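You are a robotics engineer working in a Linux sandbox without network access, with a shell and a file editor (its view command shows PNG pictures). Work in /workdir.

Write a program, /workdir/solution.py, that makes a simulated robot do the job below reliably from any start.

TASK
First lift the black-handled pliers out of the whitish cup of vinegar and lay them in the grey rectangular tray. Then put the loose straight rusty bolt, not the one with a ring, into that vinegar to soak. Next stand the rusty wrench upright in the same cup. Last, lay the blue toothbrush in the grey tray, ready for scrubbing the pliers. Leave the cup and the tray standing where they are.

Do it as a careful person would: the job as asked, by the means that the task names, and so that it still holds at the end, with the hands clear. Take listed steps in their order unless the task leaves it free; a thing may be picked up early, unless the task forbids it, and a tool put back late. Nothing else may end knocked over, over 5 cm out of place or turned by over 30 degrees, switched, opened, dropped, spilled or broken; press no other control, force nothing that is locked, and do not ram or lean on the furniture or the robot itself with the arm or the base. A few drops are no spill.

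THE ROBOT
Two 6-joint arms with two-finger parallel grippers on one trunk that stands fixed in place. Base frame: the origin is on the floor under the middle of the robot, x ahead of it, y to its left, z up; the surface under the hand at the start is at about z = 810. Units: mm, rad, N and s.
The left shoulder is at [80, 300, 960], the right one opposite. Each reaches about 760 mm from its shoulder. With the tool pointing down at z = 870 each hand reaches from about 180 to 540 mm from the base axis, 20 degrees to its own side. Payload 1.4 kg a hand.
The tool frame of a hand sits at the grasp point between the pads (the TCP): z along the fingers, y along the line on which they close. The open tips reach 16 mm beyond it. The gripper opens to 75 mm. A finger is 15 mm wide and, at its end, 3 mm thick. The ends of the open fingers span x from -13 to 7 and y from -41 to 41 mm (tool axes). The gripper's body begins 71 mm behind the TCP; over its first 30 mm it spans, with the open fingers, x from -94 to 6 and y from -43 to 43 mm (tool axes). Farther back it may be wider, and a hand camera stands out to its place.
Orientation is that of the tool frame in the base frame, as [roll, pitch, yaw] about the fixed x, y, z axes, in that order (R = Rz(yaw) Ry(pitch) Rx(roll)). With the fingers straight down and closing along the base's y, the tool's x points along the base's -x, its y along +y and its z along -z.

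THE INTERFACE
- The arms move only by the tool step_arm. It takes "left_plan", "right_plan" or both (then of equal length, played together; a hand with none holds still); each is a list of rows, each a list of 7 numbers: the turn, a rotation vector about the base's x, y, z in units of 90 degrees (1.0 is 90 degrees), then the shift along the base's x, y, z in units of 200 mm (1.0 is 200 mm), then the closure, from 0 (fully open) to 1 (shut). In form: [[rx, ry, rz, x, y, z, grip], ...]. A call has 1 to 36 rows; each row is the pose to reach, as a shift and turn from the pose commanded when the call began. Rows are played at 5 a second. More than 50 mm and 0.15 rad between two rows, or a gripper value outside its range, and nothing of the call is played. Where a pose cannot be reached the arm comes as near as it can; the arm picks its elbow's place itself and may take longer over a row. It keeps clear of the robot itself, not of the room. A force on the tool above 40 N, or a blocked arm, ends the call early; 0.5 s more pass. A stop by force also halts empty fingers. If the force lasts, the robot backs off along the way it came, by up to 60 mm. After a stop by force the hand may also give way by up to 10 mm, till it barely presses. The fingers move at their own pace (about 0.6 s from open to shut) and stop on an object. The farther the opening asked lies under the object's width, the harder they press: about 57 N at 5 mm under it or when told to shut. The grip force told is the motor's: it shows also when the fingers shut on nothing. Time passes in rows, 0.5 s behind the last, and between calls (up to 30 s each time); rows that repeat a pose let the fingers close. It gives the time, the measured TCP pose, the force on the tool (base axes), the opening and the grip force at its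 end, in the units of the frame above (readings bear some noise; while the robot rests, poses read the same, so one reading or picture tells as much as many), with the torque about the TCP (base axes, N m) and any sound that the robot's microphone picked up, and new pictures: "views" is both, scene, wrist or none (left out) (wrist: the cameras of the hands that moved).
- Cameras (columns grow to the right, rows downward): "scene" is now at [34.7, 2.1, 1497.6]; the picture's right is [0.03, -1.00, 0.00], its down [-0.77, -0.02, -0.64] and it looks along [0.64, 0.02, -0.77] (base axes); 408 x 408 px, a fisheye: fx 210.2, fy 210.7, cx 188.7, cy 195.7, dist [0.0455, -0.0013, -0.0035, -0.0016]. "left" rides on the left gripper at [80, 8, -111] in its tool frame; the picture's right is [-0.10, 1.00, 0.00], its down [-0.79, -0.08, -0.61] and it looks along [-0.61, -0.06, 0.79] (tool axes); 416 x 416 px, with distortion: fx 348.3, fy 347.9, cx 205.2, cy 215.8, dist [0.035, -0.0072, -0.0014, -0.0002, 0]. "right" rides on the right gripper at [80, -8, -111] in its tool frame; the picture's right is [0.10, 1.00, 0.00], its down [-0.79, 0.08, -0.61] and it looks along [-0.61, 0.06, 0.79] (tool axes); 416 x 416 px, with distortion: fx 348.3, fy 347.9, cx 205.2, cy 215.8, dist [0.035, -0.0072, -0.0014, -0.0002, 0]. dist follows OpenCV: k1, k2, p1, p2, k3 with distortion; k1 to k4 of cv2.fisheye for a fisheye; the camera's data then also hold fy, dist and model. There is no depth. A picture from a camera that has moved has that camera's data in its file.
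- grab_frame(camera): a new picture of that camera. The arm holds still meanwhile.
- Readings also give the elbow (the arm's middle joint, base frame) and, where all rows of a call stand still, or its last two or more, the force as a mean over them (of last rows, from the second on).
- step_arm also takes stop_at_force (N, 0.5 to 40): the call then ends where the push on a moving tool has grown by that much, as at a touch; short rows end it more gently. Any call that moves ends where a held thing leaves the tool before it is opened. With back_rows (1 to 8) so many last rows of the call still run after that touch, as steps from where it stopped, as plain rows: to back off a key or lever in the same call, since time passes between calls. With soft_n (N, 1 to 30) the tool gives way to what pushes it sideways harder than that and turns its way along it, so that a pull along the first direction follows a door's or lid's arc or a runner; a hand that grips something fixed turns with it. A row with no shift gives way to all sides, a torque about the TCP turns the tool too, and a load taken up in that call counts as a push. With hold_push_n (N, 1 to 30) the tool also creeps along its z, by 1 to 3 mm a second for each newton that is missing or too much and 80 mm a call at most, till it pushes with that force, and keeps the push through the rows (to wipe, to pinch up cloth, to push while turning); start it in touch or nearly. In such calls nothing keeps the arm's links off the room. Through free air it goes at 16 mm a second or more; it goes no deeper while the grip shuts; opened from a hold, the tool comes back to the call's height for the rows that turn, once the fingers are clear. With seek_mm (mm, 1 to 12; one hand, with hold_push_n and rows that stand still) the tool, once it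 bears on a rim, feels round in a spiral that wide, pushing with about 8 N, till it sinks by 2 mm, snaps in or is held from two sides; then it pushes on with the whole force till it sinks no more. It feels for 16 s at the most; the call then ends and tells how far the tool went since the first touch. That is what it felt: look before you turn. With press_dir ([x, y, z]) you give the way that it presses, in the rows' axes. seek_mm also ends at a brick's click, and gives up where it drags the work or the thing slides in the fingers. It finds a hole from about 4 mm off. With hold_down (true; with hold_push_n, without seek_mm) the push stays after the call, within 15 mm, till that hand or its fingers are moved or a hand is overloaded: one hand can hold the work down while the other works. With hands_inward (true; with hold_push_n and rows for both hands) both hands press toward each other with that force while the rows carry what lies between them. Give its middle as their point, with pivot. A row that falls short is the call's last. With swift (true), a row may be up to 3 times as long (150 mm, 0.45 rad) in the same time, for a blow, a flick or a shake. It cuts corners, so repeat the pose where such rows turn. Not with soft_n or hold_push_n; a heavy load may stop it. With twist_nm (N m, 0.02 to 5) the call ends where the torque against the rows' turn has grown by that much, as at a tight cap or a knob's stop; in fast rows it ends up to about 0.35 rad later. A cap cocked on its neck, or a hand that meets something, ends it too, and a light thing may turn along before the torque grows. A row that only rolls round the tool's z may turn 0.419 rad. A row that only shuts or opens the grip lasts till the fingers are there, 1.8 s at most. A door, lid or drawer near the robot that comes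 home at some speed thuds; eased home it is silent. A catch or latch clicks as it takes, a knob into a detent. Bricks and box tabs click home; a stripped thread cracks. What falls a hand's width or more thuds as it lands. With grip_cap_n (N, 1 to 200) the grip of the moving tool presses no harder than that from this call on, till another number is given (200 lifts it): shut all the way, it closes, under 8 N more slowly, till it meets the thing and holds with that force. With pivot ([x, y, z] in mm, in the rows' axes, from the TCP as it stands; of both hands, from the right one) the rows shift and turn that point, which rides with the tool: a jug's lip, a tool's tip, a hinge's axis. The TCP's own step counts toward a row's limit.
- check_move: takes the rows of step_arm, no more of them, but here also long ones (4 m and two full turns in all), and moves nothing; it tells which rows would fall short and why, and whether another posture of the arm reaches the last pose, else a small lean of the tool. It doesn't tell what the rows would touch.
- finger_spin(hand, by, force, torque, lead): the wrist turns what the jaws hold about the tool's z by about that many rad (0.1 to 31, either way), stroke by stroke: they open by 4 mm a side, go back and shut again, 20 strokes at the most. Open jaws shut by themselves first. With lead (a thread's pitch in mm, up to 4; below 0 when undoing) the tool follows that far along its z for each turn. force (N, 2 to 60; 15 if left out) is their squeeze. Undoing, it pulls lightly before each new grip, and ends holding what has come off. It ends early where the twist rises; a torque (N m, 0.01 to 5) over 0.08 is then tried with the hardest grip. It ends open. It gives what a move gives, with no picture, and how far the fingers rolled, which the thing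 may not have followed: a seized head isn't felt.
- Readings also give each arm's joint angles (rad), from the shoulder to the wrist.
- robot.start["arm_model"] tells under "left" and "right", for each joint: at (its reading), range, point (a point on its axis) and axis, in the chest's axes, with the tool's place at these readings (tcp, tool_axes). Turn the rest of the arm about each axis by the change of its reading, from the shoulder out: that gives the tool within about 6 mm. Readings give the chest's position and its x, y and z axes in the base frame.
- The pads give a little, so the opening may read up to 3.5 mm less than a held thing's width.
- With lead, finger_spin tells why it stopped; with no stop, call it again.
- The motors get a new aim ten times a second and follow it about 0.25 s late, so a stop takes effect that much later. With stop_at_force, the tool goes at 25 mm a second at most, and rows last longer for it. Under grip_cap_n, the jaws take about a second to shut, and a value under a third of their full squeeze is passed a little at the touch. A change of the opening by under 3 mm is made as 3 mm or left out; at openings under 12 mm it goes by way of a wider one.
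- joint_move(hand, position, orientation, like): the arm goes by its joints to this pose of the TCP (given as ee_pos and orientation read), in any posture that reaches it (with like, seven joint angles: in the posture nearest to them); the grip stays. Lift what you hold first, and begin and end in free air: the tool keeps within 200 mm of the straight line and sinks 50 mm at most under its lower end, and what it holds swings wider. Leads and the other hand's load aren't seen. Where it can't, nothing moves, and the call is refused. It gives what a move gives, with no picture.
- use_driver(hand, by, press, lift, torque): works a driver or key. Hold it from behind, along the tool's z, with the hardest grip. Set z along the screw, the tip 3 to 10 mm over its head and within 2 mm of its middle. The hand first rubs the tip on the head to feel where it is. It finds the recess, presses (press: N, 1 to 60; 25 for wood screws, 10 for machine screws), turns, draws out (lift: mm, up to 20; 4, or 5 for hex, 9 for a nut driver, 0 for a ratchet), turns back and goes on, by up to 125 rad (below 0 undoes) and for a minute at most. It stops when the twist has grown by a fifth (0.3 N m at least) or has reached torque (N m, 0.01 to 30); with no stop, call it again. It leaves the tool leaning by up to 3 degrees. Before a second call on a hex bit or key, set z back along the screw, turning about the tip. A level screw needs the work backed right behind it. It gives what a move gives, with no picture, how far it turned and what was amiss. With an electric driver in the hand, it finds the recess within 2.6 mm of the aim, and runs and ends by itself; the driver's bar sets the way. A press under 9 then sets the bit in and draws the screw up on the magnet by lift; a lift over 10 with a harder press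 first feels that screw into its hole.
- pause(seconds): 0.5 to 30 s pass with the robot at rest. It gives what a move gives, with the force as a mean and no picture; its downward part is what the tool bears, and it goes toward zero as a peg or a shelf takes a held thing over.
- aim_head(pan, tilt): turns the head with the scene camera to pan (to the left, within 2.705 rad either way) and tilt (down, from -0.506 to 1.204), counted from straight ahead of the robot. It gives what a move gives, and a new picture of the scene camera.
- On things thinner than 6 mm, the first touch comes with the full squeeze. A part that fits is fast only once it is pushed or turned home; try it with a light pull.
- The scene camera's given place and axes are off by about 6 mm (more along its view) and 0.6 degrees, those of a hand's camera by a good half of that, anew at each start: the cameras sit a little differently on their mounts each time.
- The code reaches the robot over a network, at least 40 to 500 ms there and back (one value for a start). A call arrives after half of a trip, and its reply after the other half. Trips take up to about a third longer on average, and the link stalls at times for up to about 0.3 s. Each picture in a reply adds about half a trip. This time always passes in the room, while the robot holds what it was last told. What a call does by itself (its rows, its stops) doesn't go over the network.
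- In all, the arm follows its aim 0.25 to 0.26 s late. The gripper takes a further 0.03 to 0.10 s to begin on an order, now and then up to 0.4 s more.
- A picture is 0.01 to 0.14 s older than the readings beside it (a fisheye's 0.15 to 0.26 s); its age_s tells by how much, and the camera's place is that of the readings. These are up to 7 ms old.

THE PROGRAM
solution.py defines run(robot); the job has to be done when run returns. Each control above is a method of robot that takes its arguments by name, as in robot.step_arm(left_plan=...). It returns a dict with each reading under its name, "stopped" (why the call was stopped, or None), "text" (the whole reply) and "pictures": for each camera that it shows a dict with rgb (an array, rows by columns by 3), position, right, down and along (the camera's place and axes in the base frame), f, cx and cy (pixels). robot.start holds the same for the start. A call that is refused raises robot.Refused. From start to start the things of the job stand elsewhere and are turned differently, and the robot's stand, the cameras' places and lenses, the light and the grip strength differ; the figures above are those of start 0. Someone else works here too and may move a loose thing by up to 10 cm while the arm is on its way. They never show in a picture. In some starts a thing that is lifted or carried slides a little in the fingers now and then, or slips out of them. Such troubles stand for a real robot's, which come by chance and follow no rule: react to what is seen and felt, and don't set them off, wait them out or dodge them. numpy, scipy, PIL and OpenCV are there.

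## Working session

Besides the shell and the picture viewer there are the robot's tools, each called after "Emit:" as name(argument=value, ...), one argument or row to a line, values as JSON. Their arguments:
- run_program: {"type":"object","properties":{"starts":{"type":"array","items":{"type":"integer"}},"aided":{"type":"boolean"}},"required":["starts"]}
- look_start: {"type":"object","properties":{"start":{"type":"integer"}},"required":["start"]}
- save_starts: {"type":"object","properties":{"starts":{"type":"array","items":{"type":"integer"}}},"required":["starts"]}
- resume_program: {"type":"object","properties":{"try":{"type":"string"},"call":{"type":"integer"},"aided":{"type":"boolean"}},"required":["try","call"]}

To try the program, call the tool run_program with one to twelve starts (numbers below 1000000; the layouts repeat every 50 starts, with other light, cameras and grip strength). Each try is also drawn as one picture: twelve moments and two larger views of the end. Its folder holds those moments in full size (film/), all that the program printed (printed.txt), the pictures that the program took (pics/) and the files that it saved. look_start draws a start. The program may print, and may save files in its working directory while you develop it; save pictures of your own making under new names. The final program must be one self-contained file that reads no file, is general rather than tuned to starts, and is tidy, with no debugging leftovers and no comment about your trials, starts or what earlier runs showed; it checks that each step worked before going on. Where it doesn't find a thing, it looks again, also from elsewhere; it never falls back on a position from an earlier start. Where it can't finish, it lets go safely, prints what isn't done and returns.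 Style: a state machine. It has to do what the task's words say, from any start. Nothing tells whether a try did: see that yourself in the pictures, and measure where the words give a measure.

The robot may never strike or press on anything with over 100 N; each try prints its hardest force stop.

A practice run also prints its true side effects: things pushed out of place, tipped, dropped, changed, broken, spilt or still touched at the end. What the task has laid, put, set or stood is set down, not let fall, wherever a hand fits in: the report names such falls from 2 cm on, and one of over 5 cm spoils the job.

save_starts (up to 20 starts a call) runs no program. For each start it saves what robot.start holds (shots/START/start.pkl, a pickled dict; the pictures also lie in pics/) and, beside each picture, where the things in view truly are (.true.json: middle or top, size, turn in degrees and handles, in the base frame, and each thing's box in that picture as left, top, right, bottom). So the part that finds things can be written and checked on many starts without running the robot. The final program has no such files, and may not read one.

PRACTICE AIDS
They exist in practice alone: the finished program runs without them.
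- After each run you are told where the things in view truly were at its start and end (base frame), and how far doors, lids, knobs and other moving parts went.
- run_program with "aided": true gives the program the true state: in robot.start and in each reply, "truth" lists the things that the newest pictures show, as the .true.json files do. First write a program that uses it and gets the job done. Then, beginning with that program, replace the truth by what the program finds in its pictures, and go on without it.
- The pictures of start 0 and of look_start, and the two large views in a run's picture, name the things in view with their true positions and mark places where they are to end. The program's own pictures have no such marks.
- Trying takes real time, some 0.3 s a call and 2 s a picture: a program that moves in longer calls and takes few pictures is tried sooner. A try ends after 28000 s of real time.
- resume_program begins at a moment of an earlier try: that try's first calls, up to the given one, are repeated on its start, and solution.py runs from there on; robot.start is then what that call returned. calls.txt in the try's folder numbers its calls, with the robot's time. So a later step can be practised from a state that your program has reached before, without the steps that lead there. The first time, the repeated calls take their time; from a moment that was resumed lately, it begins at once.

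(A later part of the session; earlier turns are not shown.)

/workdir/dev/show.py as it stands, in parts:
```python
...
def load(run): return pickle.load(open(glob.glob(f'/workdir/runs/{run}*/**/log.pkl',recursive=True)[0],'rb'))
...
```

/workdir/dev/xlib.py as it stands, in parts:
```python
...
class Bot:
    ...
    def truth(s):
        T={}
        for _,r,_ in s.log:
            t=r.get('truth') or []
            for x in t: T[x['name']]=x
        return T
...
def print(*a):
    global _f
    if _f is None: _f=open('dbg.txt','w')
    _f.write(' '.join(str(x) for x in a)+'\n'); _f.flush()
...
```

```bash
mkdir -p /workdir/src && cd /workdir/src && cat > 10_geometry.py <<'E'
import itertools
import math
from dataclasses import dataclass, field

import cv2
import numpy as np
from scipy.ndimage import maximum_filter
from scipy.optimize import least_squares
from scipy.spatial.transform import Rotation

# ---------------------------------------------------------------- geometry
# Lengths are mm and angles rad. Most functions take stacks of arguments.

DEG = math.pi / 180
TABLE = 810.0
SIDES = ("left", "right")
EX, EY, EZ = np.eye(3)


class Trouble(Exception):
    """A step did not work out; the state machine decides what follows."""


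def norm(v):
    return np.linalg.norm(v, axis=-1)


def unit(v):
    return v / np.maximum(norm(v), 1e-9)[..., None]


def wrap(angle):
    return (angle + math.pi) % (2 * math.pi) - math.pi


def vec(x, y, z):
    return np.stack(np.broadcast_arrays(x, y, z), -1).astype(float)


def heading(angle):
    return vec(np.cos(angle), np.sin(angle), 0.0)


def about(axis, angle):
    """Rotation matrices about coordinate axis 0, 1 or 2."""
    i, j = (axis + 1) % 3, (axis + 2) % 3
    R = np.zeros(np.shape(angle) + (3, 3))
    R[..., axis, axis] = 1
    R[..., i, i] = R[..., j, j] = np.cos(angle)
    R[..., j, i] = np.sin(angle)
    R[..., i, j] = -np.sin(angle)
    return R


def turn(rotvec):
    rotvec = np.array(rotvec, float)
    return Rotation.from_rotvec(rotvec.reshape(-1, 3)).as_matrix().reshape(rotvec.shape + (3,))


def turn_of(R):
    return Rotation.from_matrix(R.reshape(-1, 3, 3)).as_rotvec().reshape(R.shape[:-1])


def flipped(R):
    return np.swapaxes(R, -1, -2)


def apply(R, v):
    return (R @ np.asarray(v, float)[..., None])[..., 0]


def grid(*axes):
    """Every combination of the given values, as one flat array per axis."""
    return [a.ravel() for a in np.meshgrid(*[np.asarray(a, float) for a in axes], indexing="ij")]


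@dataclass
class Pose:
    """A frame, or a stack of frames: its origin p and its axes, the columns of R."""
    p: np.ndarray
    R: np.ndarray

    def __post_init__(self):
        shape = np.broadcast_shapes(np.shape(self.p)[:-1], self.R.shape[:-2])
        self.p = np.broadcast_to(np.asarray(self.p, float), shape + (3,))
        self.R = np.broadcast_to(self.R, shape + (3, 3))

    def __matmul__(self, other):
        return Pose(self.p + apply(self.R, other.p), self.R @ other.R)

    def __getitem__(self, index):
        return Pose(self.p[index], self.R[index])

    def inverse(self):
        return Pose(-apply(flipped(self.R), self.p), flipped(self.R))

    def shifted(self, by):
        return Pose(self.p + by, self.R)

    def carry(self, points):
        """Points (n, 3) given in this frame, as (..., n, 3) in the outer one."""
        return self.p[..., None, :] + points @ flipped(self.R)

    def towards(self, other, share):
        share = np.asarray(share, float)[..., None]
        swing = turn_of(other.R @ flipped(self.R))
        return Pose(self.p + (other.p - self.p) * share, turn(swing * share) @ self.R)

    @property
    def yaw(self):
        return np.arctan2(self.R[..., 1, 0], self.R[..., 0, 0])


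def lying(x, y, yaw, z=TABLE):
    return Pose(vec(x, y, z), about(2, yaw))


def tool_axes(azimuth, tilt, roll=0.0):
    """Fingers tilted from straight down towards the azimuth, then rolled."""
    return about(2, azimuth) @ about(1, math.pi - np.asarray(tilt)) @ about(2, roll)


# -------------------------------------------------------------- kinematics
# The joints are: swivel, shoulder, elbow, wrist pitch, wrist yaw, roll.

FOOT = {"left": vec(60, 300, 960), "right": vec(60, -300, 960)}
SHOULDER, UPPER_ARM, FOREARM, ELBOW_SET, WRIST = 20.0, 264.0, 252.2, 0.2404, 73.1
WRIST_TO_TCP = vec(44.0, 0, 167.3)
JOINT_LOW = np.array([-2.4, -1.45, ELBOW_SET + 0.2, -1.49, -1.49, -2.02])
JOINT_HIGH = np.array([2.4, 2.0, 2.95, 1.49, 1.49, 2.02])


def chain(side, q):
    """The tool pose, and the places of shoulder, elbow, wrist pitch and wrist centre."""
    swivel = about(2, q[..., 0])
    bend = q[..., 1] + q[..., 2]
    pitch = swivel @ about(1, bend + q[..., 3])
    shoulder = FOOT[side] + SHOULDER * swivel[..., 0]
    elbow = shoulder + UPPER_ARM * (swivel @ about(1, q[..., 1]))[..., 2]
    wrist = elbow + FOREARM * (swivel @ about(1, bend - ELBOW_SET))[..., 2]
    centre = wrist + WRIST * pitch[..., 2]
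    R = pitch @ about(0, q[..., 4]) @ about(2, q[..., 5])
    return Pose(centre + R @ WRIST_TO_TCP, R), np.stack([shoulder, elbow, wrist, centre], -2)


def forward(side, q):
    return chain(side, q)[0]


def inverse(side, pose):
    """The joints for a tool pose. One out of reach comes back with a straight elbow."""
    centre = pose.p - pose.R @ WRIST_TO_TCP - FOOT[side]
    swivel = np.arctan2(centre[..., 1], centre[..., 0])
    M = about(2, -swivel) @ pose.R
    pitch = np.arctan2(M[..., 0, 2], M[..., 2, 2]) % (2 * math.pi)
    out = norm(centre[..., :2]) - SHOULDER - WRIST * np.sin(pitch)
    up = centre[..., 2] - WRIST * np.cos(pitch)
    cosine = (out ** 2 + up ** 2 - UPPER_ARM ** 2 - FOREARM ** 2) / (2 * UPPER_ARM * FOREARM)
    bend = np.arccos(np.clip(cosine, -1, 1))
    shoulder = np.arctan2(out, up) - np.arctan2(FOREARM * np.sin(bend),
                                                UPPER_ARM + FOREARM * np.cos(bend))
    return np.stack([swivel, shoulder, bend + ELBOW_SET, pitch - shoulder - bend - ELBOW_SET,
                     -np.arcsin(np.clip(M[..., 1, 2], -1, 1)),
                     np.arctan2(M[..., 1, 0], M[..., 1, 1])], -1)


def bearing(side, point):
    """The direction in which an arm reaches for a point."""
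    d = point - FOOT[side]
    return np.arctan2(d[..., 1], d[..., 0])


E
cat > 20_camera.py <<'E'
# ----------------------------------------------------------------- cameras

def sample(image, uv):
    """Bilinear samples of a float image at pixels (..., 2); 0 outside it."""
    flat = np.asarray(uv, np.float32).reshape(-1, 2)
    padded = np.zeros((len(flat) // 1024 + 1, 1024, 2), np.float32)
    padded.reshape(-1, 2)[:len(flat)] = flat
    values = cv2.remap(image, padded, None, cv2.INTER_LINEAR)
    return values.reshape((-1,) + image.shape[2:])[:len(flat)].reshape(uv.shape[:-1] + image.shape[2:])


def blur(image, sigma):
    return cv2.GaussianBlur(image, (0, 0), sigma)


class View:
    """A picture with its lens and the pose of its camera (x right, y down, z along)."""

    def __init__(self, name, picture):
        self.name = name
        self.rgb = np.asarray(picture["rgb"], np.float32)
        self.focal = np.array([picture["f"], picture.get("fy", picture["f"])])
        self.centre = np.array([picture["cx"], picture["cy"]])
        self.dist = np.zeros(5)
        given = picture.get("dist", ())
        self.dist[:len(given)] = given
        self.fisheye = picture.get("model") == "fisheye"
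        axes = np.array([picture["right"], picture["down"], picture["along"]], float).T
        self.told = self.pose = Pose(picture["position"], turn(turn_of(axes)))
        self.joints = None
        self.free = np.ones(self.rgb.shape[:2], np.float32)

    def project(self, points):
        local = (points - self.pose.p) @ self.pose.R
        xy, k = local[..., :2], self.dist
        if self.fisheye:
            angle = np.arctan2(norm(xy), local[..., 2])
            a2 = angle ** 2
            radius = angle * (1 + a2 * (k[0] + a2 * (k[1] + a2 * (k[2] + a2 * k[3]))))
            return unit(xy) * radius[..., None] * self.focal + self.centre
        xy = xy / np.maximum(local[..., 2:], 1e-3)
        r2 = np.minimum((xy ** 2).sum(-1, keepdims=True), 2.0)
        bent = xy * (1 + r2 * (k[0] + r2 * (k[1] + r2 * k[4])))
        slant = k[[3, 2]]
        bent += 2 * np.clip(xy @ slant, -0.01, 0.01)[..., None] * xy + r2 * slant
        return bent * self.focal + self.centre

    def local_rays(self, uv):
        K = np.array([[self.focal[0], 0, self.centre[0]], [0, self.focal[1], self.centre[1]], [0, 0, 1]])
        pixels = np.asarray(uv, float).reshape(-1, 1, 2)
        if self.fisheye:
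            xy = cv2.fisheye.undistortPoints(pixels, K, self.dist[:4])
        else:
            xy = cv2.undistortPoints(pixels, K, self.dist)
        return unit(vec(xy[:, 0, 0], xy[:, 0, 1], 1.0))

    def rays(self, uv):
        return self.local_rays(uv) @ self.pose.R.T

    def sees(self, points):
        """Whether points fall into the part of the picture that the robot leaves free."""
        return sample(self.free, self.project(points)) > 0.99


class Chart:
    """A level rectangle as a raster, with x down the rows and y along them."""

    def __init__(self, low, high, step, z=TABLE):
        self.low, self.step = np.array(low[:2], float), step
        x, y = (np.arange(low[i], high[i], step) for i in (0, 1))
        self.points = vec(x[:, None], y[None, :], z)

    def place(self, column, row):
        return vec(self.low[0] + row * self.step, self.low[1] + column * self.step, self.points[0, 0, 2])


def hit_table(origin, rays):
    return origin + rays * ((TABLE - origin[..., 2]) / rays[..., 2])[..., None]


E
cat > 30_arm.py <<'E'
# -------------------------------------------------------------------- arms

FULL_OPENING = 75.0
STIFFNESS = np.array([80, 80, 80, 10, 10, 10]) * 1e3       # N mm per rad
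FRICTION = np.array([0.15, 0.6, 0.4, 0.3, 0.27, 0.27]) * DEG  # how far each joint trails its command
LEVER = np.array([550, 550, 400, 240, 170, 60])             # rough mm at the fingers per rad
SPEED = {"fast": 34.0, "carry": 24.0, "slow": 9.0}          # mm per row


class Arm:
    """One arm, moved in true joint angles: the motors' readings plus calibrated offsets."""

    def __init__(self, rig, side):
        self.rig, self.side = rig, side
        self.offset = np.zeros(6)
        self.told_mount = self.read_pose().inverse() @ View(side, rig.reply["pictures"][side]).told
        self.mount = self.told_mount
        self.command = inverse(side, self.read_pose())
        self.trail = np.zeros(6)      # the way each joint moved last
        self.trim = np.zeros(6)       # sag that the load model does not explain
        self.load = 0.0               # N
        self.closure = 0.0
        self.held = None

    def read_pose(self):
        reply = self.rig.reply
        return Pose(reply[f"{self.side}_ee_pos"],
                    Rotation.from_euler("xyz", reply[f"{self.side}_orientation"]).as_matrix())

    @property
    def joints(self):
        return inverse(self.side, self.read_pose()) + self.offset

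    @property
    def pose(self):
        return forward(self.side, self.joints)

    @property
    def opening(self):
        return self.rig.reply[f"{self.side}_opening"]

    @property
    def squeeze(self):
        return self.rig.reply[f"{self.side}_grasp_force"]

    def slack(self, q):
        """How far the joints are from their limits; below 0 they cannot be reached."""
        motors = q - self.offset
        margin = np.minimum(motors - JOINT_LOW, JOINT_HIGH - motors)
        margin[..., 2] = np.minimum(margin[..., 2], q[..., 2] - JOINT_LOW[2])
        return margin.min(-1)

    def sag(self, q):
        """The extra command that carries the load."""
        height = forward(self.side, q).p[..., None, 2]
        rise = forward(self.side, q[..., None, :] + 1e-4 * np.eye(6)).p[..., 2] - height
        return self.load * rise / 1e-4 / STIFFNESS

    def send(self, commands, **options):
        """Plays motor commands, one per row. Raises Trouble if the robot stops them."""
        while len(commands):
            rows, commands = commands[:36], commands[36:]
            start, poses = forward(self.side, self.command), forward(self.side, rows)
            plan = np.c_[turn_of(poses.R @ start.R.T) / (90 * DEG), (poses.p - start.p) / 200,
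                         np.full(len(rows), self.closure)]
            reply = self.rig.call("step_arm", **{f"{self.side}_plan": plan.tolist()}, **options)
            self.command = rows[-1]
            if reply["stopped"]:
                self.command = inverse(self.side, self.read_pose())
                self.trail, self.trim = np.zeros(6), np.zeros(6)
                raise Trouble(f"the {self.side} arm {reply['stopped']}")

    def spaced(self, path, step):
        """A joint path cut into steps of at most so many mm, slower at both ends."""
        poses = forward(self.side, path)
        swing = norm(turn_of(poses.R[1:] @ flipped(poses.R[:-1])))
        length = np.r_[0, np.cumsum(np.maximum(norm(np.diff(poses.p, axis=0)), swing * 310) + 1e-6)]
        count = math.ceil(length[-1] / step) + 1
        strides = np.minimum(1, 0.5 * np.minimum(np.arange(count) + 1, count - np.arange(count)))
        marks = np.cumsum(strides) / strides.sum() * length[-1]
        return np.stack([np.interp(marks, length, path[:, j]) for j in range(6)], -1)

    def follow(self, path, speed="carry"):
        """Moves along a joint path, making up for the load and the joints' friction."""
        here = self.joints
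        path = self.spaced(np.vstack([here, path]), SPEED[speed])
        trails = []
        for move in np.diff(np.vstack([here, path]), axis=0):
            self.trail = np.clip(self.trail + np.clip(move * LEVER / 0.7, -1, 1), -1, 1)
            trails.append(self.trail)
        self.ease_into(path - self.offset + self.sag(path) + self.trim + FRICTION * np.array(trails))

    def ease_into(self, commands):
        """Sends commands, with rows put in wherever a step would be too long."""
        commands = np.vstack([self.command, np.clip(commands, JOINT_LOW - 0.035, JOINT_HIGH + 0.035)])
        poses = forward(self.side, commands)
        swing = norm(turn_of(poses.R[1:] @ flipped(poses.R[:-1])))
        parts = np.ceil(np.maximum(norm(np.diff(poses.p, axis=0)) / 46, swing / 0.14) + 1e-6).astype(int)
        self.send(np.vstack([np.linspace(a, b, n + 1)[1:] for a, b, n in zip(commands, commands[1:], parts)]))

    def settle(self, goal, within=1.5, tries=4):
        """Corrects the command until the fingers rest at the goal pose."""
        q = inverse(self.side, goal)
        for _ in range(tries):
            if norm(self.pose.p - goal.p) <= within:
                break
            error = q - self.joints
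            error[np.abs(error) * LEVER < within / 3] = 0
            trail = np.where(error == 0, self.trail, 0.5 * self.trail + 0.5 * np.sign(error))
            trail = np.where(np.abs(error) * LEVER > 1.5, np.sign(error), trail)
            self.trim = np.clip(self.trim + 0.8 * error, -2.5 * DEG, 2.5 * DEG)
            change = 0.8 * error + FRICTION * (trail - self.trail)
            self.trail = trail
            self.ease_into(np.array([self.command + change] * 2))

    def line(self, goal, start=None):
        """The joint path that takes the tool straight to a pose."""
        start = self.pose if start is None else start
        span = max(norm(goal.p - start.p), 200 * norm(turn_of(goal.R @ start.R.T)))
        return inverse(self.side, start.towards(goal, np.linspace(0, 1, int(span / 5) + 2)))

    def glide(self, goal, speed="slow"):
        path = self.line(goal)
        if self.slack(path[1:]).min() < -0.12:
            raise Trouble(f"the {self.side} arm cannot go straight there")
        self.follow(path, speed)

    def grip(self, opening, rows=4, **options):
        self.closure = float(np.clip(1 - opening / FULL_OPENING, 0, 1))
        self.send(np.array([self.command] * rows), **options)

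    def camera_pose(self, joints):
        return forward(self.side, joints + self.offset) @ self.mount


class Rig:
    """The robot: its arms, its cameras and its latest readings."""

    def __init__(self, robot):
        self.robot, self.reply = robot, robot.start
        self.arms = {side: Arm(self, side) for side in SIDES}
        self.head_error = Pose(np.zeros(3), np.eye(3))

    def call(self, name, **arguments):
        try:
            self.reply = getattr(self.robot, name)(**arguments)
        except self.robot.Refused as refusal:
            raise Trouble(f"{name} was refused: {refusal}") from None
        return self.reply

    def other(self, arm):
        return next(a for a in self.arms.values() if a is not arm)

    def look(self, name):
        view = View(name, self.robot.grab_frame(camera=name)["pictures"][name])
        if name in self.arms:
            view.joints = inverse(name, view.told @ self.arms[name].told_mount.inverse())
        self.locate(view)
        return view

    def locate(self, view):
        """Gives a view its calibrated camera pose."""
        if view.name in self.arms:
            view.pose = self.arms[view.name].camera_pose(view.joints)
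        else:
            view.pose = view.told @ self.head_error


E
cat > ../dev/harness.py <<'E'

# ---- dev harness
import pickle as _pk
class _Spy:
    def __init__(s,r): s._r=r; s.start=r.start; s.Refused=r.Refused; s.log=[('start',r.start,{})]; s.truth={}; s.tag=''; s._t(r.start)
    def _t(s,res):
        for x in res.get('truth') or []: s.truth[x['name']]=x
    def __getattr__(s,n):
        f=getattr(s._r,n)
        def g(**k):
            res=f(**k); s.log.append((s.tag or n,res,k)); s._t(res); return res
        return g
_dbgf=None
def dbg(*a):
    global _dbgf
    if _dbgf is None: _dbgf=open('dbg.txt','w')
    _dbgf.write(' '.join(str(x) for x in a)+'\n'); _dbgf.flush()
np.set_printoptions(precision=1,suppress=True,linewidth=170)
_run=run
def run(robot):
    global SPY
    SPY=_Spy(robot)
    try: _run(SPY)
    finally: _pk.dump(SPY.log,open('log.pkl','wb'))
E
cat > ../dev/x_sweep.py <<'E'
def park(side):
    s=1 if side=='left' else -1
    return Pose(vec(250,520*s,1020),tool_axes(50*s*DEG,15*DEG))
def run(robot):
    rig=Rig(robot)
    rig.call('aim_head',pan=0.0,tilt=0.9)
    def go(arm,pose):
        arm.follow(np.linspace(arm.joints,inverse(arm.side,pose),30),'fast')
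        e=arm.pose.p-pose.p
        return e
    for arm in rig.arms.values():
        arm.glide(arm.pose.shifted([-30,0,70]),'fast'); go(arm,park(arm.side))
    SPY.tag='scene'; rig.look('scene')
    for side,arm in rig.arms.items():
        s=1 if side=='left' else -1
        for x,y,z,t,r in ((260,330,900,0,0),(380,300,1020,15,0),(420,170,1030,25,80),(620,180,1050,60,105),(480,50,1030,32,0),(400,100,1030,25,-80),(290,60,1020,15,0)):
            p=vec(x,y*s,z); pose=Pose(p,tool_axes(bearing(side,p),t*DEG,r*s*DEG))
            assert arm.slack(inverse(side,pose))>0,(x,y,z)
            SPY.tag='sweep'
            e=go(arm,pose); n=len(SPY.log); rig.look(side); 
            arm.settle(pose,1.0); dbg(side,e,'->',arm.pose.p-pose.p,len(SPY.log)-n-1,arm.trim/DEG)
        go(arm,park(side))
E
cat > ../dev/build.sh <<'E'
#!/bin/bash
# build.sh [extra files...]: src parts + extras + harness
cd /workdir
if [ "$1" = final ]; then cat src/*.py > solution.py; exit; fi
cat src/*.py > dev/sol.py
cat src/*.py "$@" dev/harness.py > solution.py
python3 -m py_compile solution.py
E
chmod +x ../dev/build.sh; cd ..; dev/build.sh dev/x_sweep.py; cd dev; python3 - <<'E'
from sol import *
for x,y,z,t,r in ((260,330,900,0,0),(380,300,1020,15,0),(420,170,1030,25,80),(620,180,1050,60,105),(480,50,1030,32,0),(400,100,1030,25,-80),(290,60,1020,15,0),(250,520,1020,15,0)):
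    p=vec(x,y,z); pose=Pose(p,tool_axes(bearing('left',p),t*DEG,r*DEG)); q=inverse('left',pose); print(q.round(2),np.minimum(q-JOINT_LOW,JOINT_HIGH-q).min().round(2),norm(forward('left',q).p-p).round(2))
import pickle
d=pickle.load(open('../shots/3/start.pkl','rb'))
for c in ('scene','left'):
    v=View(c,d['pictures'][c]); uv=np.array([[40.,30],[300,380],[200,200]]); print(v.project(v.pose.p+300*v.rays(uv)))
E
```

```text
[ 0.15 -0.04  2.19  0.99 -0.   -0.  ] 0.5 0.0
[ 0.    0.12  1.53  1.23 -0.    0.  ] 0.26 0.0
[-0.48  0.08  1.62  1.01 -0.06  1.27] 0.48 0.0
[-0.31  0.36  1.64  0.1  -0.09  1.78] 0.24 0.0
[-0.54  0.54  0.98  1.06  0.    0.  ] 0.43 0.0
[-0.4   0.12  1.57  1.01  0.05 -1.28] 0.48 0.0
[-0.81  0.17  1.47  1.24  0.   -0.  ] 0.25 0.0
[ 0.86  0.01  1.65  1.23 -0.   -0.  ] 0.26 0.0
[[ 40.  30.]
 [300. 380.]
 [200. 200.]]
[[ 40.0000001   30.00000012]
 [300.         380.        ]
 [200.         200.        ]]
```

```bash
cd /workdir; ls; ls src dev runs; cat src/10_geometry.py
```

```text
__pycache__
dev
pics
runs
shots
solution.py
src
start0
dev:
__pycache__
a1.py
ba.py
ba2.py
ba3.py
build.sh
cam.py
fr.py
harness.py
kin0.py
show.py
sol.py
tri.py
x_sweep.py
xlib.py

runs:
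003_start9
004_start0
005_start0
005_start100
005_start50
006_start0
007_start0
008_start0
009_start0

src:
10_geometry.py
20_camera.py
30_arm.py
import itertools
import math
from dataclasses import dataclass, field

import cv2
import numpy as np
from scipy.ndimage import maximum_filter
from scipy.optimize import least_squares
from scipy.spatial.transform import Rotation

# ---------------------------------------------------------------- geometry
# Lengths are mm and angles rad. Most functions take stacks of arguments.

DEG = math.pi / 180
TABLE = 810.0
SIDES = ("left", "right")
EX, EY, EZ = np.eye(3)


class Trouble(Exception):
    """A step did not work out; the state machine decides what follows."""


def norm(v):
    return np.linalg.norm(v, axis=-1)


def unit(v):
    return v / np.maximum(norm(v), 1e-9)[..., None]


def wrap(angle):
    return (angle + math.pi) % (2 * math.pi) - math.pi


def vec(x, y, z):
    return np.stack(np.broadcast_arrays(x, y, z), -1).astype(float)


def heading(angle):
    return vec(np.cos(angle), np.sin(angle), 0.0)


def about(axis, angle):
    """Rotation matrices about coordinate axis 0, 1 or 2."""
    i, j = (axis + 1) % 3, (axis + 2) % 3
    R = np.zeros(np.shape(angle) + (3, 3))
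    R[..., axis, axis] = 1
    R[..., i, i] = R[..., j, j] = np.cos(angle)
    R[..., j, i] = np.sin(angle)
    R[..., i, j] = -np.sin(angle)
    return R


def turn(rotvec):
    rotvec = np.array(rotvec, float)
    return Rotation.from_rotvec(rotvec.reshape(-1, 3)).as_matrix().reshape(rotvec.shape + (3,))


def turn_of(R):
    return Rotation.from_matrix(R.reshape(-1, 3, 3)).as_rotvec().reshape(R.shape[:-1])


def flipped(R):
    return np.swapaxes(R, -1, -2)


def apply(R, v):
    return (R @ np.asarray(v, float)[..., None])[..., 0]


def grid(*axes):
    """Every combination of the given values, as one flat array per axis."""
    return [a.ravel() for a in np.meshgrid(*[np.asarray(a, float) for a in axes], indexing="ij")]


@dataclass
class Pose:
    """A frame, or a stack of frames: its origin p and its axes, the columns of R."""
    p: np.ndarray
    R: np.ndarray

    def __post_init__(self):
        shape = np.broadcast_shapes(np.shape(self.p)[:-1], self.R.shape[:-2])
        self.p = np.broadcast_to(np.asarray(self.p, float), shape + (3,))
        self.R = np.broadcast_to(self.R, shape + (3, 3))

    def __matmul__(self, other):
        return Pose(self.p + apply(self.R, other.p), self.R @ other.R)

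    def __getitem__(self, index):
        return Pose(self.p[index], self.R[index])

    def inverse(self):
        return Pose(-apply(flipped(self.R), self.p), flipped(self.R))

    def shifted(self, by):
        return Pose(self.p + by, self.R)

    def carry(self, points):
        """Points (n, 3) given in this frame, as (..., n, 3) in the outer one."""
        return self.p[..., None, :] + points @ flipped(self.R)

    def towards(self, other, share):
        share = np.asarray(share, float)[..., None]
        swing = turn_of(other.R @ flipped(self.R))
        return Pose(self.p + (other.p - self.p) * share, turn(swing * share) @ self.R)

    @property
    def yaw(self):
        return np.arctan2(self.R[..., 1, 0], self.R[..., 0, 0])


def lying(x, y, yaw, z=TABLE):
    return Pose(vec(x, y, z), about(2, yaw))


def tool_axes(azimuth, tilt, roll=0.0):
    """Fingers tilted from straight down towards the azimuth, then rolled."""
    return about(2, azimuth) @ about(1, math.pi - np.asarray(tilt)) @ about(2, roll)


# -------------------------------------------------------------- kinematics
# The joints are: swivel, shoulder, elbow, wrist pitch, wrist yaw, roll.

FOOT = {"left": vec(60, 300, 960), "right": vec(60, -300, 960)}
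SHOULDER, UPPER_ARM, FOREARM, ELBOW_SET, WRIST = 20.0, 264.0, 252.2, 0.2404, 73.1
WRIST_TO_TCP = vec(44.0, 0, 167.3)
JOINT_LOW = np.array([-2.4, -1.45, ELBOW_SET + 0.2, -1.49, -1.49, -2.02])
JOINT_HIGH = np.array([2.4, 2.0, 2.95, 1.49, 1.49, 2.02])


def chain(side, q):
    """The tool pose, and the places of shoulder, elbow, wrist pitch and wrist centre."""
    swivel = about(2, q[..., 0])
    bend = q[..., 1] + q[..., 2]
    pitch = swivel @ about(1, bend + q[..., 3])
    shoulder = FOOT[side] + SHOULDER * swivel[..., 0]
    elbow = shoulder + UPPER_ARM * (swivel @ about(1, q[..., 1]))[..., 2]
    wrist = elbow + FOREARM * (swivel @ about(1, bend - ELBOW_SET))[..., 2]
    centre = wrist + WRIST * pitch[..., 2]
    R = pitch @ about(0, q[..., 4]) @ about(2, q[..., 5])
    return Pose(centre + R @ WRIST_TO_TCP, R), np.stack([shoulder, elbow, wrist, centre], -2)


def forward(side, q):
    return chain(side, q)[0]


def inverse(side, pose):
    """The joints for a tool pose. One out of reach comes back with a straight elbow."""
    centre = pose.p - pose.R @ WRIST_TO_TCP - FOOT[side]
    swivel = np.arctan2(centre[..., 1], centre[..., 0])
    M = about(2, -swivel) @ pose.R
    pitch = np.arctan2(M[..., 0, 2], M[..., 2, 2]) % (2 * math.pi)
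    out = norm(centre[..., :2]) - SHOULDER - WRIST * np.sin(pitch)
    up = centre[..., 2] - WRIST * np.cos(pitch)
    cosine = (out ** 2 + up ** 2 - UPPER_ARM ** 2 - FOREARM ** 2) / (2 * UPPER_ARM * FOREARM)
    bend = np.arccos(np.clip(cosine, -1, 1))
    shoulder = np.arctan2(out, up) - np.arctan2(FOREARM * np.sin(bend),
                                                UPPER_ARM + FOREARM * np.cos(bend))
    return np.stack([swivel, shoulder, bend + ELBOW_SET, pitch - shoulder - bend - ELBOW_SET,
                     -np.arcsin(np.clip(M[..., 1, 2], -1, 1)),
                     np.arctan2(M[..., 1, 0], M[..., 1, 1])], -1)


def bearing(side, point):
    """The direction in which an arm reaches for a point."""
    d = point - FOOT[side]
    return np.arctan2(d[..., 1], d[..., 0])
```

```bash
cd /workdir; cat src/20_camera.py src/30_arm.py; cat dev/x_sweep.py dev/harness.py dev/build.sh dev/show.py
```

```text
# ----------------------------------------------------------------- cameras

def sample(image, uv):
    """Bilinear samples of a float image at pixels (..., 2); 0 outside it."""
    flat = np.asarray(uv, np.float32).reshape(-1, 2)
    padded = np.zeros((len(flat) // 1024 + 1, 1024, 2), np.float32)
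    padded.reshape(-1, 2)[:len(flat)] = flat
    values = cv2.remap(image, padded, None, cv2.INTER_LINEAR)
    return values.reshape((-1,) + image.shape[2:])[:len(flat)].reshape(uv.shape[:-1] + image.shape[2:])


def blur(image, sigma):
    return cv2.GaussianBlur(image, (0, 0), sigma)


class View:
    """A picture with its lens and the pose of its camera (x right, y down, z along)."""

    def __init__(self, name, picture):
        self.name = name
        self.rgb = np.asarray(picture["rgb"], np.float32)
        self.focal = np.array([picture["f"], picture.get("fy", picture["f"])])
        self.centre = np.array([picture["cx"], picture["cy"]])
        self.dist = np.zeros(5)
        given = picture.get("dist", ())
        self.dist[:len(given)] = given
        self.fisheye = picture.get("model") == "fisheye"
        axes = np.array([picture["right"], picture["down"], picture["along"]], float).T
        self.told = self.pose = Pose(picture["position"], turn(turn_of(axes)))
        self.joints = None
        self.free = np.ones(self.rgb.shape[:2], np.float32)

    def project(self, points):
        local = (points - self.pose.p) @ self.pose.R
        xy, k = local[..., :2], self.dist
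        if self.fisheye:
            angle = np.arctan2(norm(xy), local[..., 2])
            a2 = angle ** 2
            radius = angle * (1 + a2 * (k[0] + a2 * (k[1] + a2 * (k[2] + a2 * k[3]))))
            return unit(xy) * radius[..., None] * self.focal + self.centre
        xy = xy / np.maximum(local[..., 2:], 1e-3)
        r2 = np.minimum((xy ** 2).sum(-1, keepdims=True), 2.0)
        bent = xy * (1 + r2 * (k[0] + r2 * (k[1] + r2 * k[4])))
        slant = k[[3, 2]]
        bent += 2 * np.clip(xy @ slant, -0.01, 0.01)[..., None] * xy + r2 * slant
        return bent * self.focal + self.centre

    def local_rays(self, uv):
        K = np.array([[self.focal[0], 0, self.centre[0]], [0, self.focal[1], self.centre[1]], [0, 0, 1]])
        pixels = np.asarray(uv, float).reshape(-1, 1, 2)
        if self.fisheye:
            xy = cv2.fisheye.undistortPoints(pixels, K, self.dist[:4])
        else:
            xy = cv2.undistortPoints(pixels, K, self.dist)
        return unit(vec(xy[:, 0, 0], xy[:, 0, 1], 1.0))

    def rays(self, uv):
        return self.local_rays(uv) @ self.pose.R.T

    def sees(self, points):
        """Whether points fall into the part of the picture that the robot leaves free."""
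        return sample(self.free, self.project(points)) > 0.99


class Chart:
    """A level rectangle as a raster, with x down the rows and y along them."""

    def __init__(self, low, high, step, z=TABLE):
        self.low, self.step = np.array(low[:2], float), step
        x, y = (np.arange(low[i], high[i], step) for i in (0, 1))
        self.points = vec(x[:, None], y[None, :], z)

    def place(self, column, row):
        return vec(self.low[0] + row * self.step, self.low[1] + column * self.step, self.points[0, 0, 2])


def hit_table(origin, rays):
    return origin + rays * ((TABLE - origin[..., 2]) / rays[..., 2])[..., None]


# -------------------------------------------------------------------- arms

FULL_OPENING = 75.0
STIFFNESS = np.array([80, 80, 80, 10, 10, 10]) * 1e3       # N mm per rad
FRICTION = np.array([0.15, 0.6, 0.4, 0.3, 0.27, 0.27]) * DEG  # how far each joint trails its command
LEVER = np.array([550, 550, 400, 240, 170, 60])             # rough mm at the fingers per rad
SPEED = {"fast": 34.0, "carry": 24.0, "slow": 9.0}          # mm per row


class Arm:
    """One arm, moved in true joint angles: the motors' readings plus calibrated offsets."""

    def __init__(self, rig, side):
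        self.rig, self.side = rig, side
        self.offset = np.zeros(6)
        self.told_mount = self.read_pose().inverse() @ View(side, rig.reply["pictures"][side]).told
        self.mount = self.told_mount
        self.command = inverse(side, self.read_pose())
        self.trail = np.zeros(6)      # the way each joint moved last
        self.trim = np.zeros(6)       # sag that the load model does not explain
        self.load = 0.0               # N
        self.closure = 0.0
        self.held = None

    def read_pose(self):
        reply = self.rig.reply
        return Pose(reply[f"{self.side}_ee_pos"],
                    Rotation.from_euler("xyz", reply[f"{self.side}_orientation"]).as_matrix())

    @property
    def joints(self):
        return inverse(self.side, self.read_pose()) + self.offset

    @property
    def pose(self):
        return forward(self.side, self.joints)

    @property
    def opening(self):
        return self.rig.reply[f"{self.side}_opening"]

    @property
    def squeeze(self):
        return self.rig.reply[f"{self.side}_grasp_force"]

    def slack(self, q):
        """How far the joints are from their limits; below 0 they cannot be reached."""
        motors = q - self.offset
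        margin = np.minimum(motors - JOINT_LOW, JOINT_HIGH - motors)
        margin[..., 2] = np.minimum(margin[..., 2], q[..., 2] - JOINT_LOW[2])
        return margin.min(-1)

    def sag(self, q):
        """The extra command that carries the load."""
        height = forward(self.side, q).p[..., None, 2]
        rise = forward(self.side, q[..., None, :] + 1e-4 * np.eye(6)).p[..., 2] - height
        return self.load * rise / 1e-4 / STIFFNESS

    def send(self, commands, **options):
        """Plays motor commands, one per row. Raises Trouble if the robot stops them."""
        while len(commands):
            rows, commands = commands[:36], commands[36:]
            start, poses = forward(self.side, self.command), forward(self.side, rows)
            plan = np.c_[turn_of(poses.R @ start.R.T) / (90 * DEG), (poses.p - start.p) / 200,
                         np.full(len(rows), self.closure)]
            reply = self.rig.call("step_arm", **{f"{self.side}_plan": plan.tolist()}, **options)
            self.command = rows[-1]
            if reply["stopped"]:
                self.command = inverse(self.side, self.read_pose())
                self.trail, self.trim = np.zeros(6), np.zeros(6)
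                raise Trouble(f"the {self.side} arm {reply['stopped']}")

    def spaced(self, path, step):
        """A joint path cut into steps of at most so many mm, slower at both ends."""
        poses = forward(self.side, path)
        swing = norm(turn_of(poses.R[1:] @ flipped(poses.R[:-1])))
        length = np.r_[0, np.cumsum(np.maximum(norm(np.diff(poses.p, axis=0)), swing * 310) + 1e-6)]
        count = math.ceil(length[-1] / step) + 1
        strides = np.minimum(1, 0.5 * np.minimum(np.arange(count) + 1, count - np.arange(count)))
        marks = np.cumsum(strides) / strides.sum() * length[-1]
        return np.stack([np.interp(marks, length, path[:, j]) for j in range(6)], -1)

    def follow(self, path, speed="carry"):
        """Moves along a joint path, making up for the load and the joints' friction."""
        here = self.joints
        path = self.spaced(np.vstack([here, path]), SPEED[speed])
        trails = []
        for move in np.diff(np.vstack([here, path]), axis=0):
            self.trail = np.clip(self.trail + np.clip(move * LEVER / 0.7, -1, 1), -1, 1)
            trails.append(self.trail)
        self.ease_into(path - self.offset + self.sag(path) + self.trim + FRICTION * np.array(trails))

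    def ease_into(self, commands):
        """Sends commands, with rows put in wherever a step would be too long."""
        commands = np.vstack([self.command, np.clip(commands, JOINT_LOW - 0.035, JOINT_HIGH + 0.035)])
        poses = forward(self.side, commands)
        swing = norm(turn_of(poses.R[1:] @ flipped(poses.R[:-1])))
        parts = np.ceil(np.maximum(norm(np.diff(poses.p, axis=0)) / 46, swing / 0.14) + 1e-6).astype(int)
        self.send(np.vstack([np.linspace(a, b, n + 1)[1:] for a, b, n in zip(commands, commands[1:], parts)]))

    def settle(self, goal, within=1.5, tries=4):
        """Corrects the command until the fingers rest at the goal pose."""
        q = inverse(self.side, goal)
        for _ in range(tries):
            if norm(self.pose.p - goal.p) <= within:
                break
            error = q - self.joints
            error[np.abs(error) * LEVER < within / 3] = 0
            trail = np.where(error == 0, self.trail, 0.5 * self.trail + 0.5 * np.sign(error))
            trail = np.where(np.abs(error) * LEVER > 1.5, np.sign(error), trail)
            self.trim = np.clip(self.trim + 0.8 * error, -2.5 * DEG, 2.5 * DEG)
            change = 0.8 * error + FRICTION * (trail - self.trail)
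            self.trail = trail
            self.ease_into(np.array([self.command + change] * 2))

    def line(self, goal, start=None):
        """The joint path that takes the tool straight to a pose."""
        start = self.pose if start is None else start
        span = max(norm(goal.p - start.p), 200 * norm(turn_of(goal.R @ start.R.T)))
        return inverse(self.side, start.towards(goal, np.linspace(0, 1, int(span / 5) + 2)))

    def glide(self, goal, speed="slow"):
        path = self.line(goal)
        if self.slack(path[1:]).min() < -0.12:
            raise Trouble(f"the {self.side} arm cannot go straight there")
        self.follow(path, speed)

    def grip(self, opening, rows=4, **options):
        self.closure = float(np.clip(1 - opening / FULL_OPENING, 0, 1))
        self.send(np.array([self.command] * rows), **options)

    def camera_pose(self, joints):
        return forward(self.side, joints + self.offset) @ self.mount


class Rig:
    """The robot: its arms, its cameras and its latest readings."""

    def __init__(self, robot):
        self.robot, self.reply = robot, robot.start
        self.arms = {side: Arm(self, side) for side in SIDES}
        self.head_error = Pose(np.zeros(3), np.eye(3))

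    def call(self, name, **arguments):
        try:
            self.reply = getattr(self.robot, name)(**arguments)
        except self.robot.Refused as refusal:
            raise Trouble(f"{name} was refused: {refusal}") from None
        return self.reply

    def other(self, arm):
        return next(a for a in self.arms.values() if a is not arm)

    def look(self, name):
        view = View(name, self.robot.grab_frame(camera=name)["pictures"][name])
        if name in self.arms:
            view.joints = inverse(name, view.told @ self.arms[name].told_mount.inverse())
        self.locate(view)
        return view

    def locate(self, view):
        """Gives a view its calibrated camera pose."""
        if view.name in self.arms:
            view.pose = self.arms[view.name].camera_pose(view.joints)
        else:
            view.pose = view.told @ self.head_error


def park(side):
    s=1 if side=='left' else -1
    return Pose(vec(250,520*s,1020),tool_axes(50*s*DEG,15*DEG))
def run(robot):
    rig=Rig(robot)
    rig.call('aim_head',pan=0.0,tilt=0.9)
    def go(arm,pose):
        arm.follow(np.linspace(arm.joints,inverse(arm.side,pose),30),'fast')
        e=arm.pose.p-pose.p
        return e
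    for arm in rig.arms.values():
        arm.glide(arm.pose.shifted([-30,0,70]),'fast'); go(arm,park(arm.side))
    SPY.tag='scene'; rig.look('scene')
    for side,arm in rig.arms.items():
        s=1 if side=='left' else -1
        for x,y,z,t,r in ((260,330,900,0,0),(380,300,1020,15,0),(420,170,1030,25,80),(620,180,1050,60,105),(480,50,1030,32,0),(400,100,1030,25,-80),(290,60,1020,15,0)):
            p=vec(x,y*s,z); pose=Pose(p,tool_axes(bearing(side,p),t*DEG,r*s*DEG))
            assert arm.slack(inverse(side,pose))>0,(x,y,z)
            SPY.tag='sweep'
            e=go(arm,pose); n=len(SPY.log); rig.look(side); 
            arm.settle(pose,1.0); dbg(side,e,'->',arm.pose.p-pose.p,len(SPY.log)-n-1,arm.trim/DEG)
        go(arm,park(side))

# ---- dev harness
import pickle as _pk
class _Spy:
    def __init__(s,r): s._r=r; s.start=r.start; s.Refused=r.Refused; s.log=[('start',r.start,{})]; s.truth={}; s.tag=''; s._t(r.start)
    def _t(s,res):
        for x in res.get('truth') or []: s.truth[x['name']]=x
    def __getattr__(s,n):
        f=getattr(s._r,n)
        def g(**k):
            res=f(**k); s.log.append((s.tag or n,res,k)); s._t(res); return res
        return g
_dbgf=None
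def dbg(*a):
    global _dbgf
    if _dbgf is None: _dbgf=open('dbg.txt','w')
    _dbgf.write(' '.join(str(x) for x in a)+'\n'); _dbgf.flush()
np.set_printoptions(precision=1,suppress=True,linewidth=170)
_run=run
def run(robot):
    global SPY
    SPY=_Spy(robot)
    try: _run(SPY)
    finally: _pk.dump(SPY.log,open('log.pkl','wb'))
#!/bin/bash
# build.sh [extra files...]: src parts + extras + harness
cd /workdir
if [ "$1" = final ]; then cat src/*.py > solution.py; exit; fi
cat src/*.py > dev/sol.py
cat src/*.py "$@" dev/harness.py > solution.py
python3 -m py_compile solution.py
import sys,pickle,glob,numpy as np,cv2
def load(run): return pickle.load(open(glob.glob(f'/workdir/runs/{run}*/**/log.pkl',recursive=True)[0],'rb'))
def sheet(ims,cols=4,out='/tmp/s.png',size=416):
    ims=[cv2.resize(i,(size,size),interpolation=cv2.INTER_CUBIC if size>i.shape[0] else cv2.INTER_AREA) for i in ims]
    while len(ims)%cols: ims.append(np.zeros_like(ims[0]))
    cv2.imwrite(out,np.vstack([np.hstack(ims[i:i+cols]) for i in range(0,len(ims),cols)]))
def pics(run):
    out=[]; last={}
    for i,(tag,r,*_) in enumerate(load(run)):
        last={**last,**r}
        for c,p in (r.get('pictures') or {}).items(): out.append((i,tag,c,p,last))
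    return out
if __name__=='__main__':
    P=pics(sys.argv[1]); sel=[int(x) for x in sys.argv[4:]] or range(len(P)); ims=[]
    for n in sel:
        i,tag,c,p,r=P[n]; im=p['rgb'][:,:,::-1].copy(); cv2.putText(im,f'{n} {tag} {c}',(4,14),0,.5,(0,0,255),1); ims.append(im)
    print([(n,P[n][1],P[n][2][0]) for n in sel])
    sheet(ims,int(sys.argv[2]),size=int(sys.argv[3]))
```

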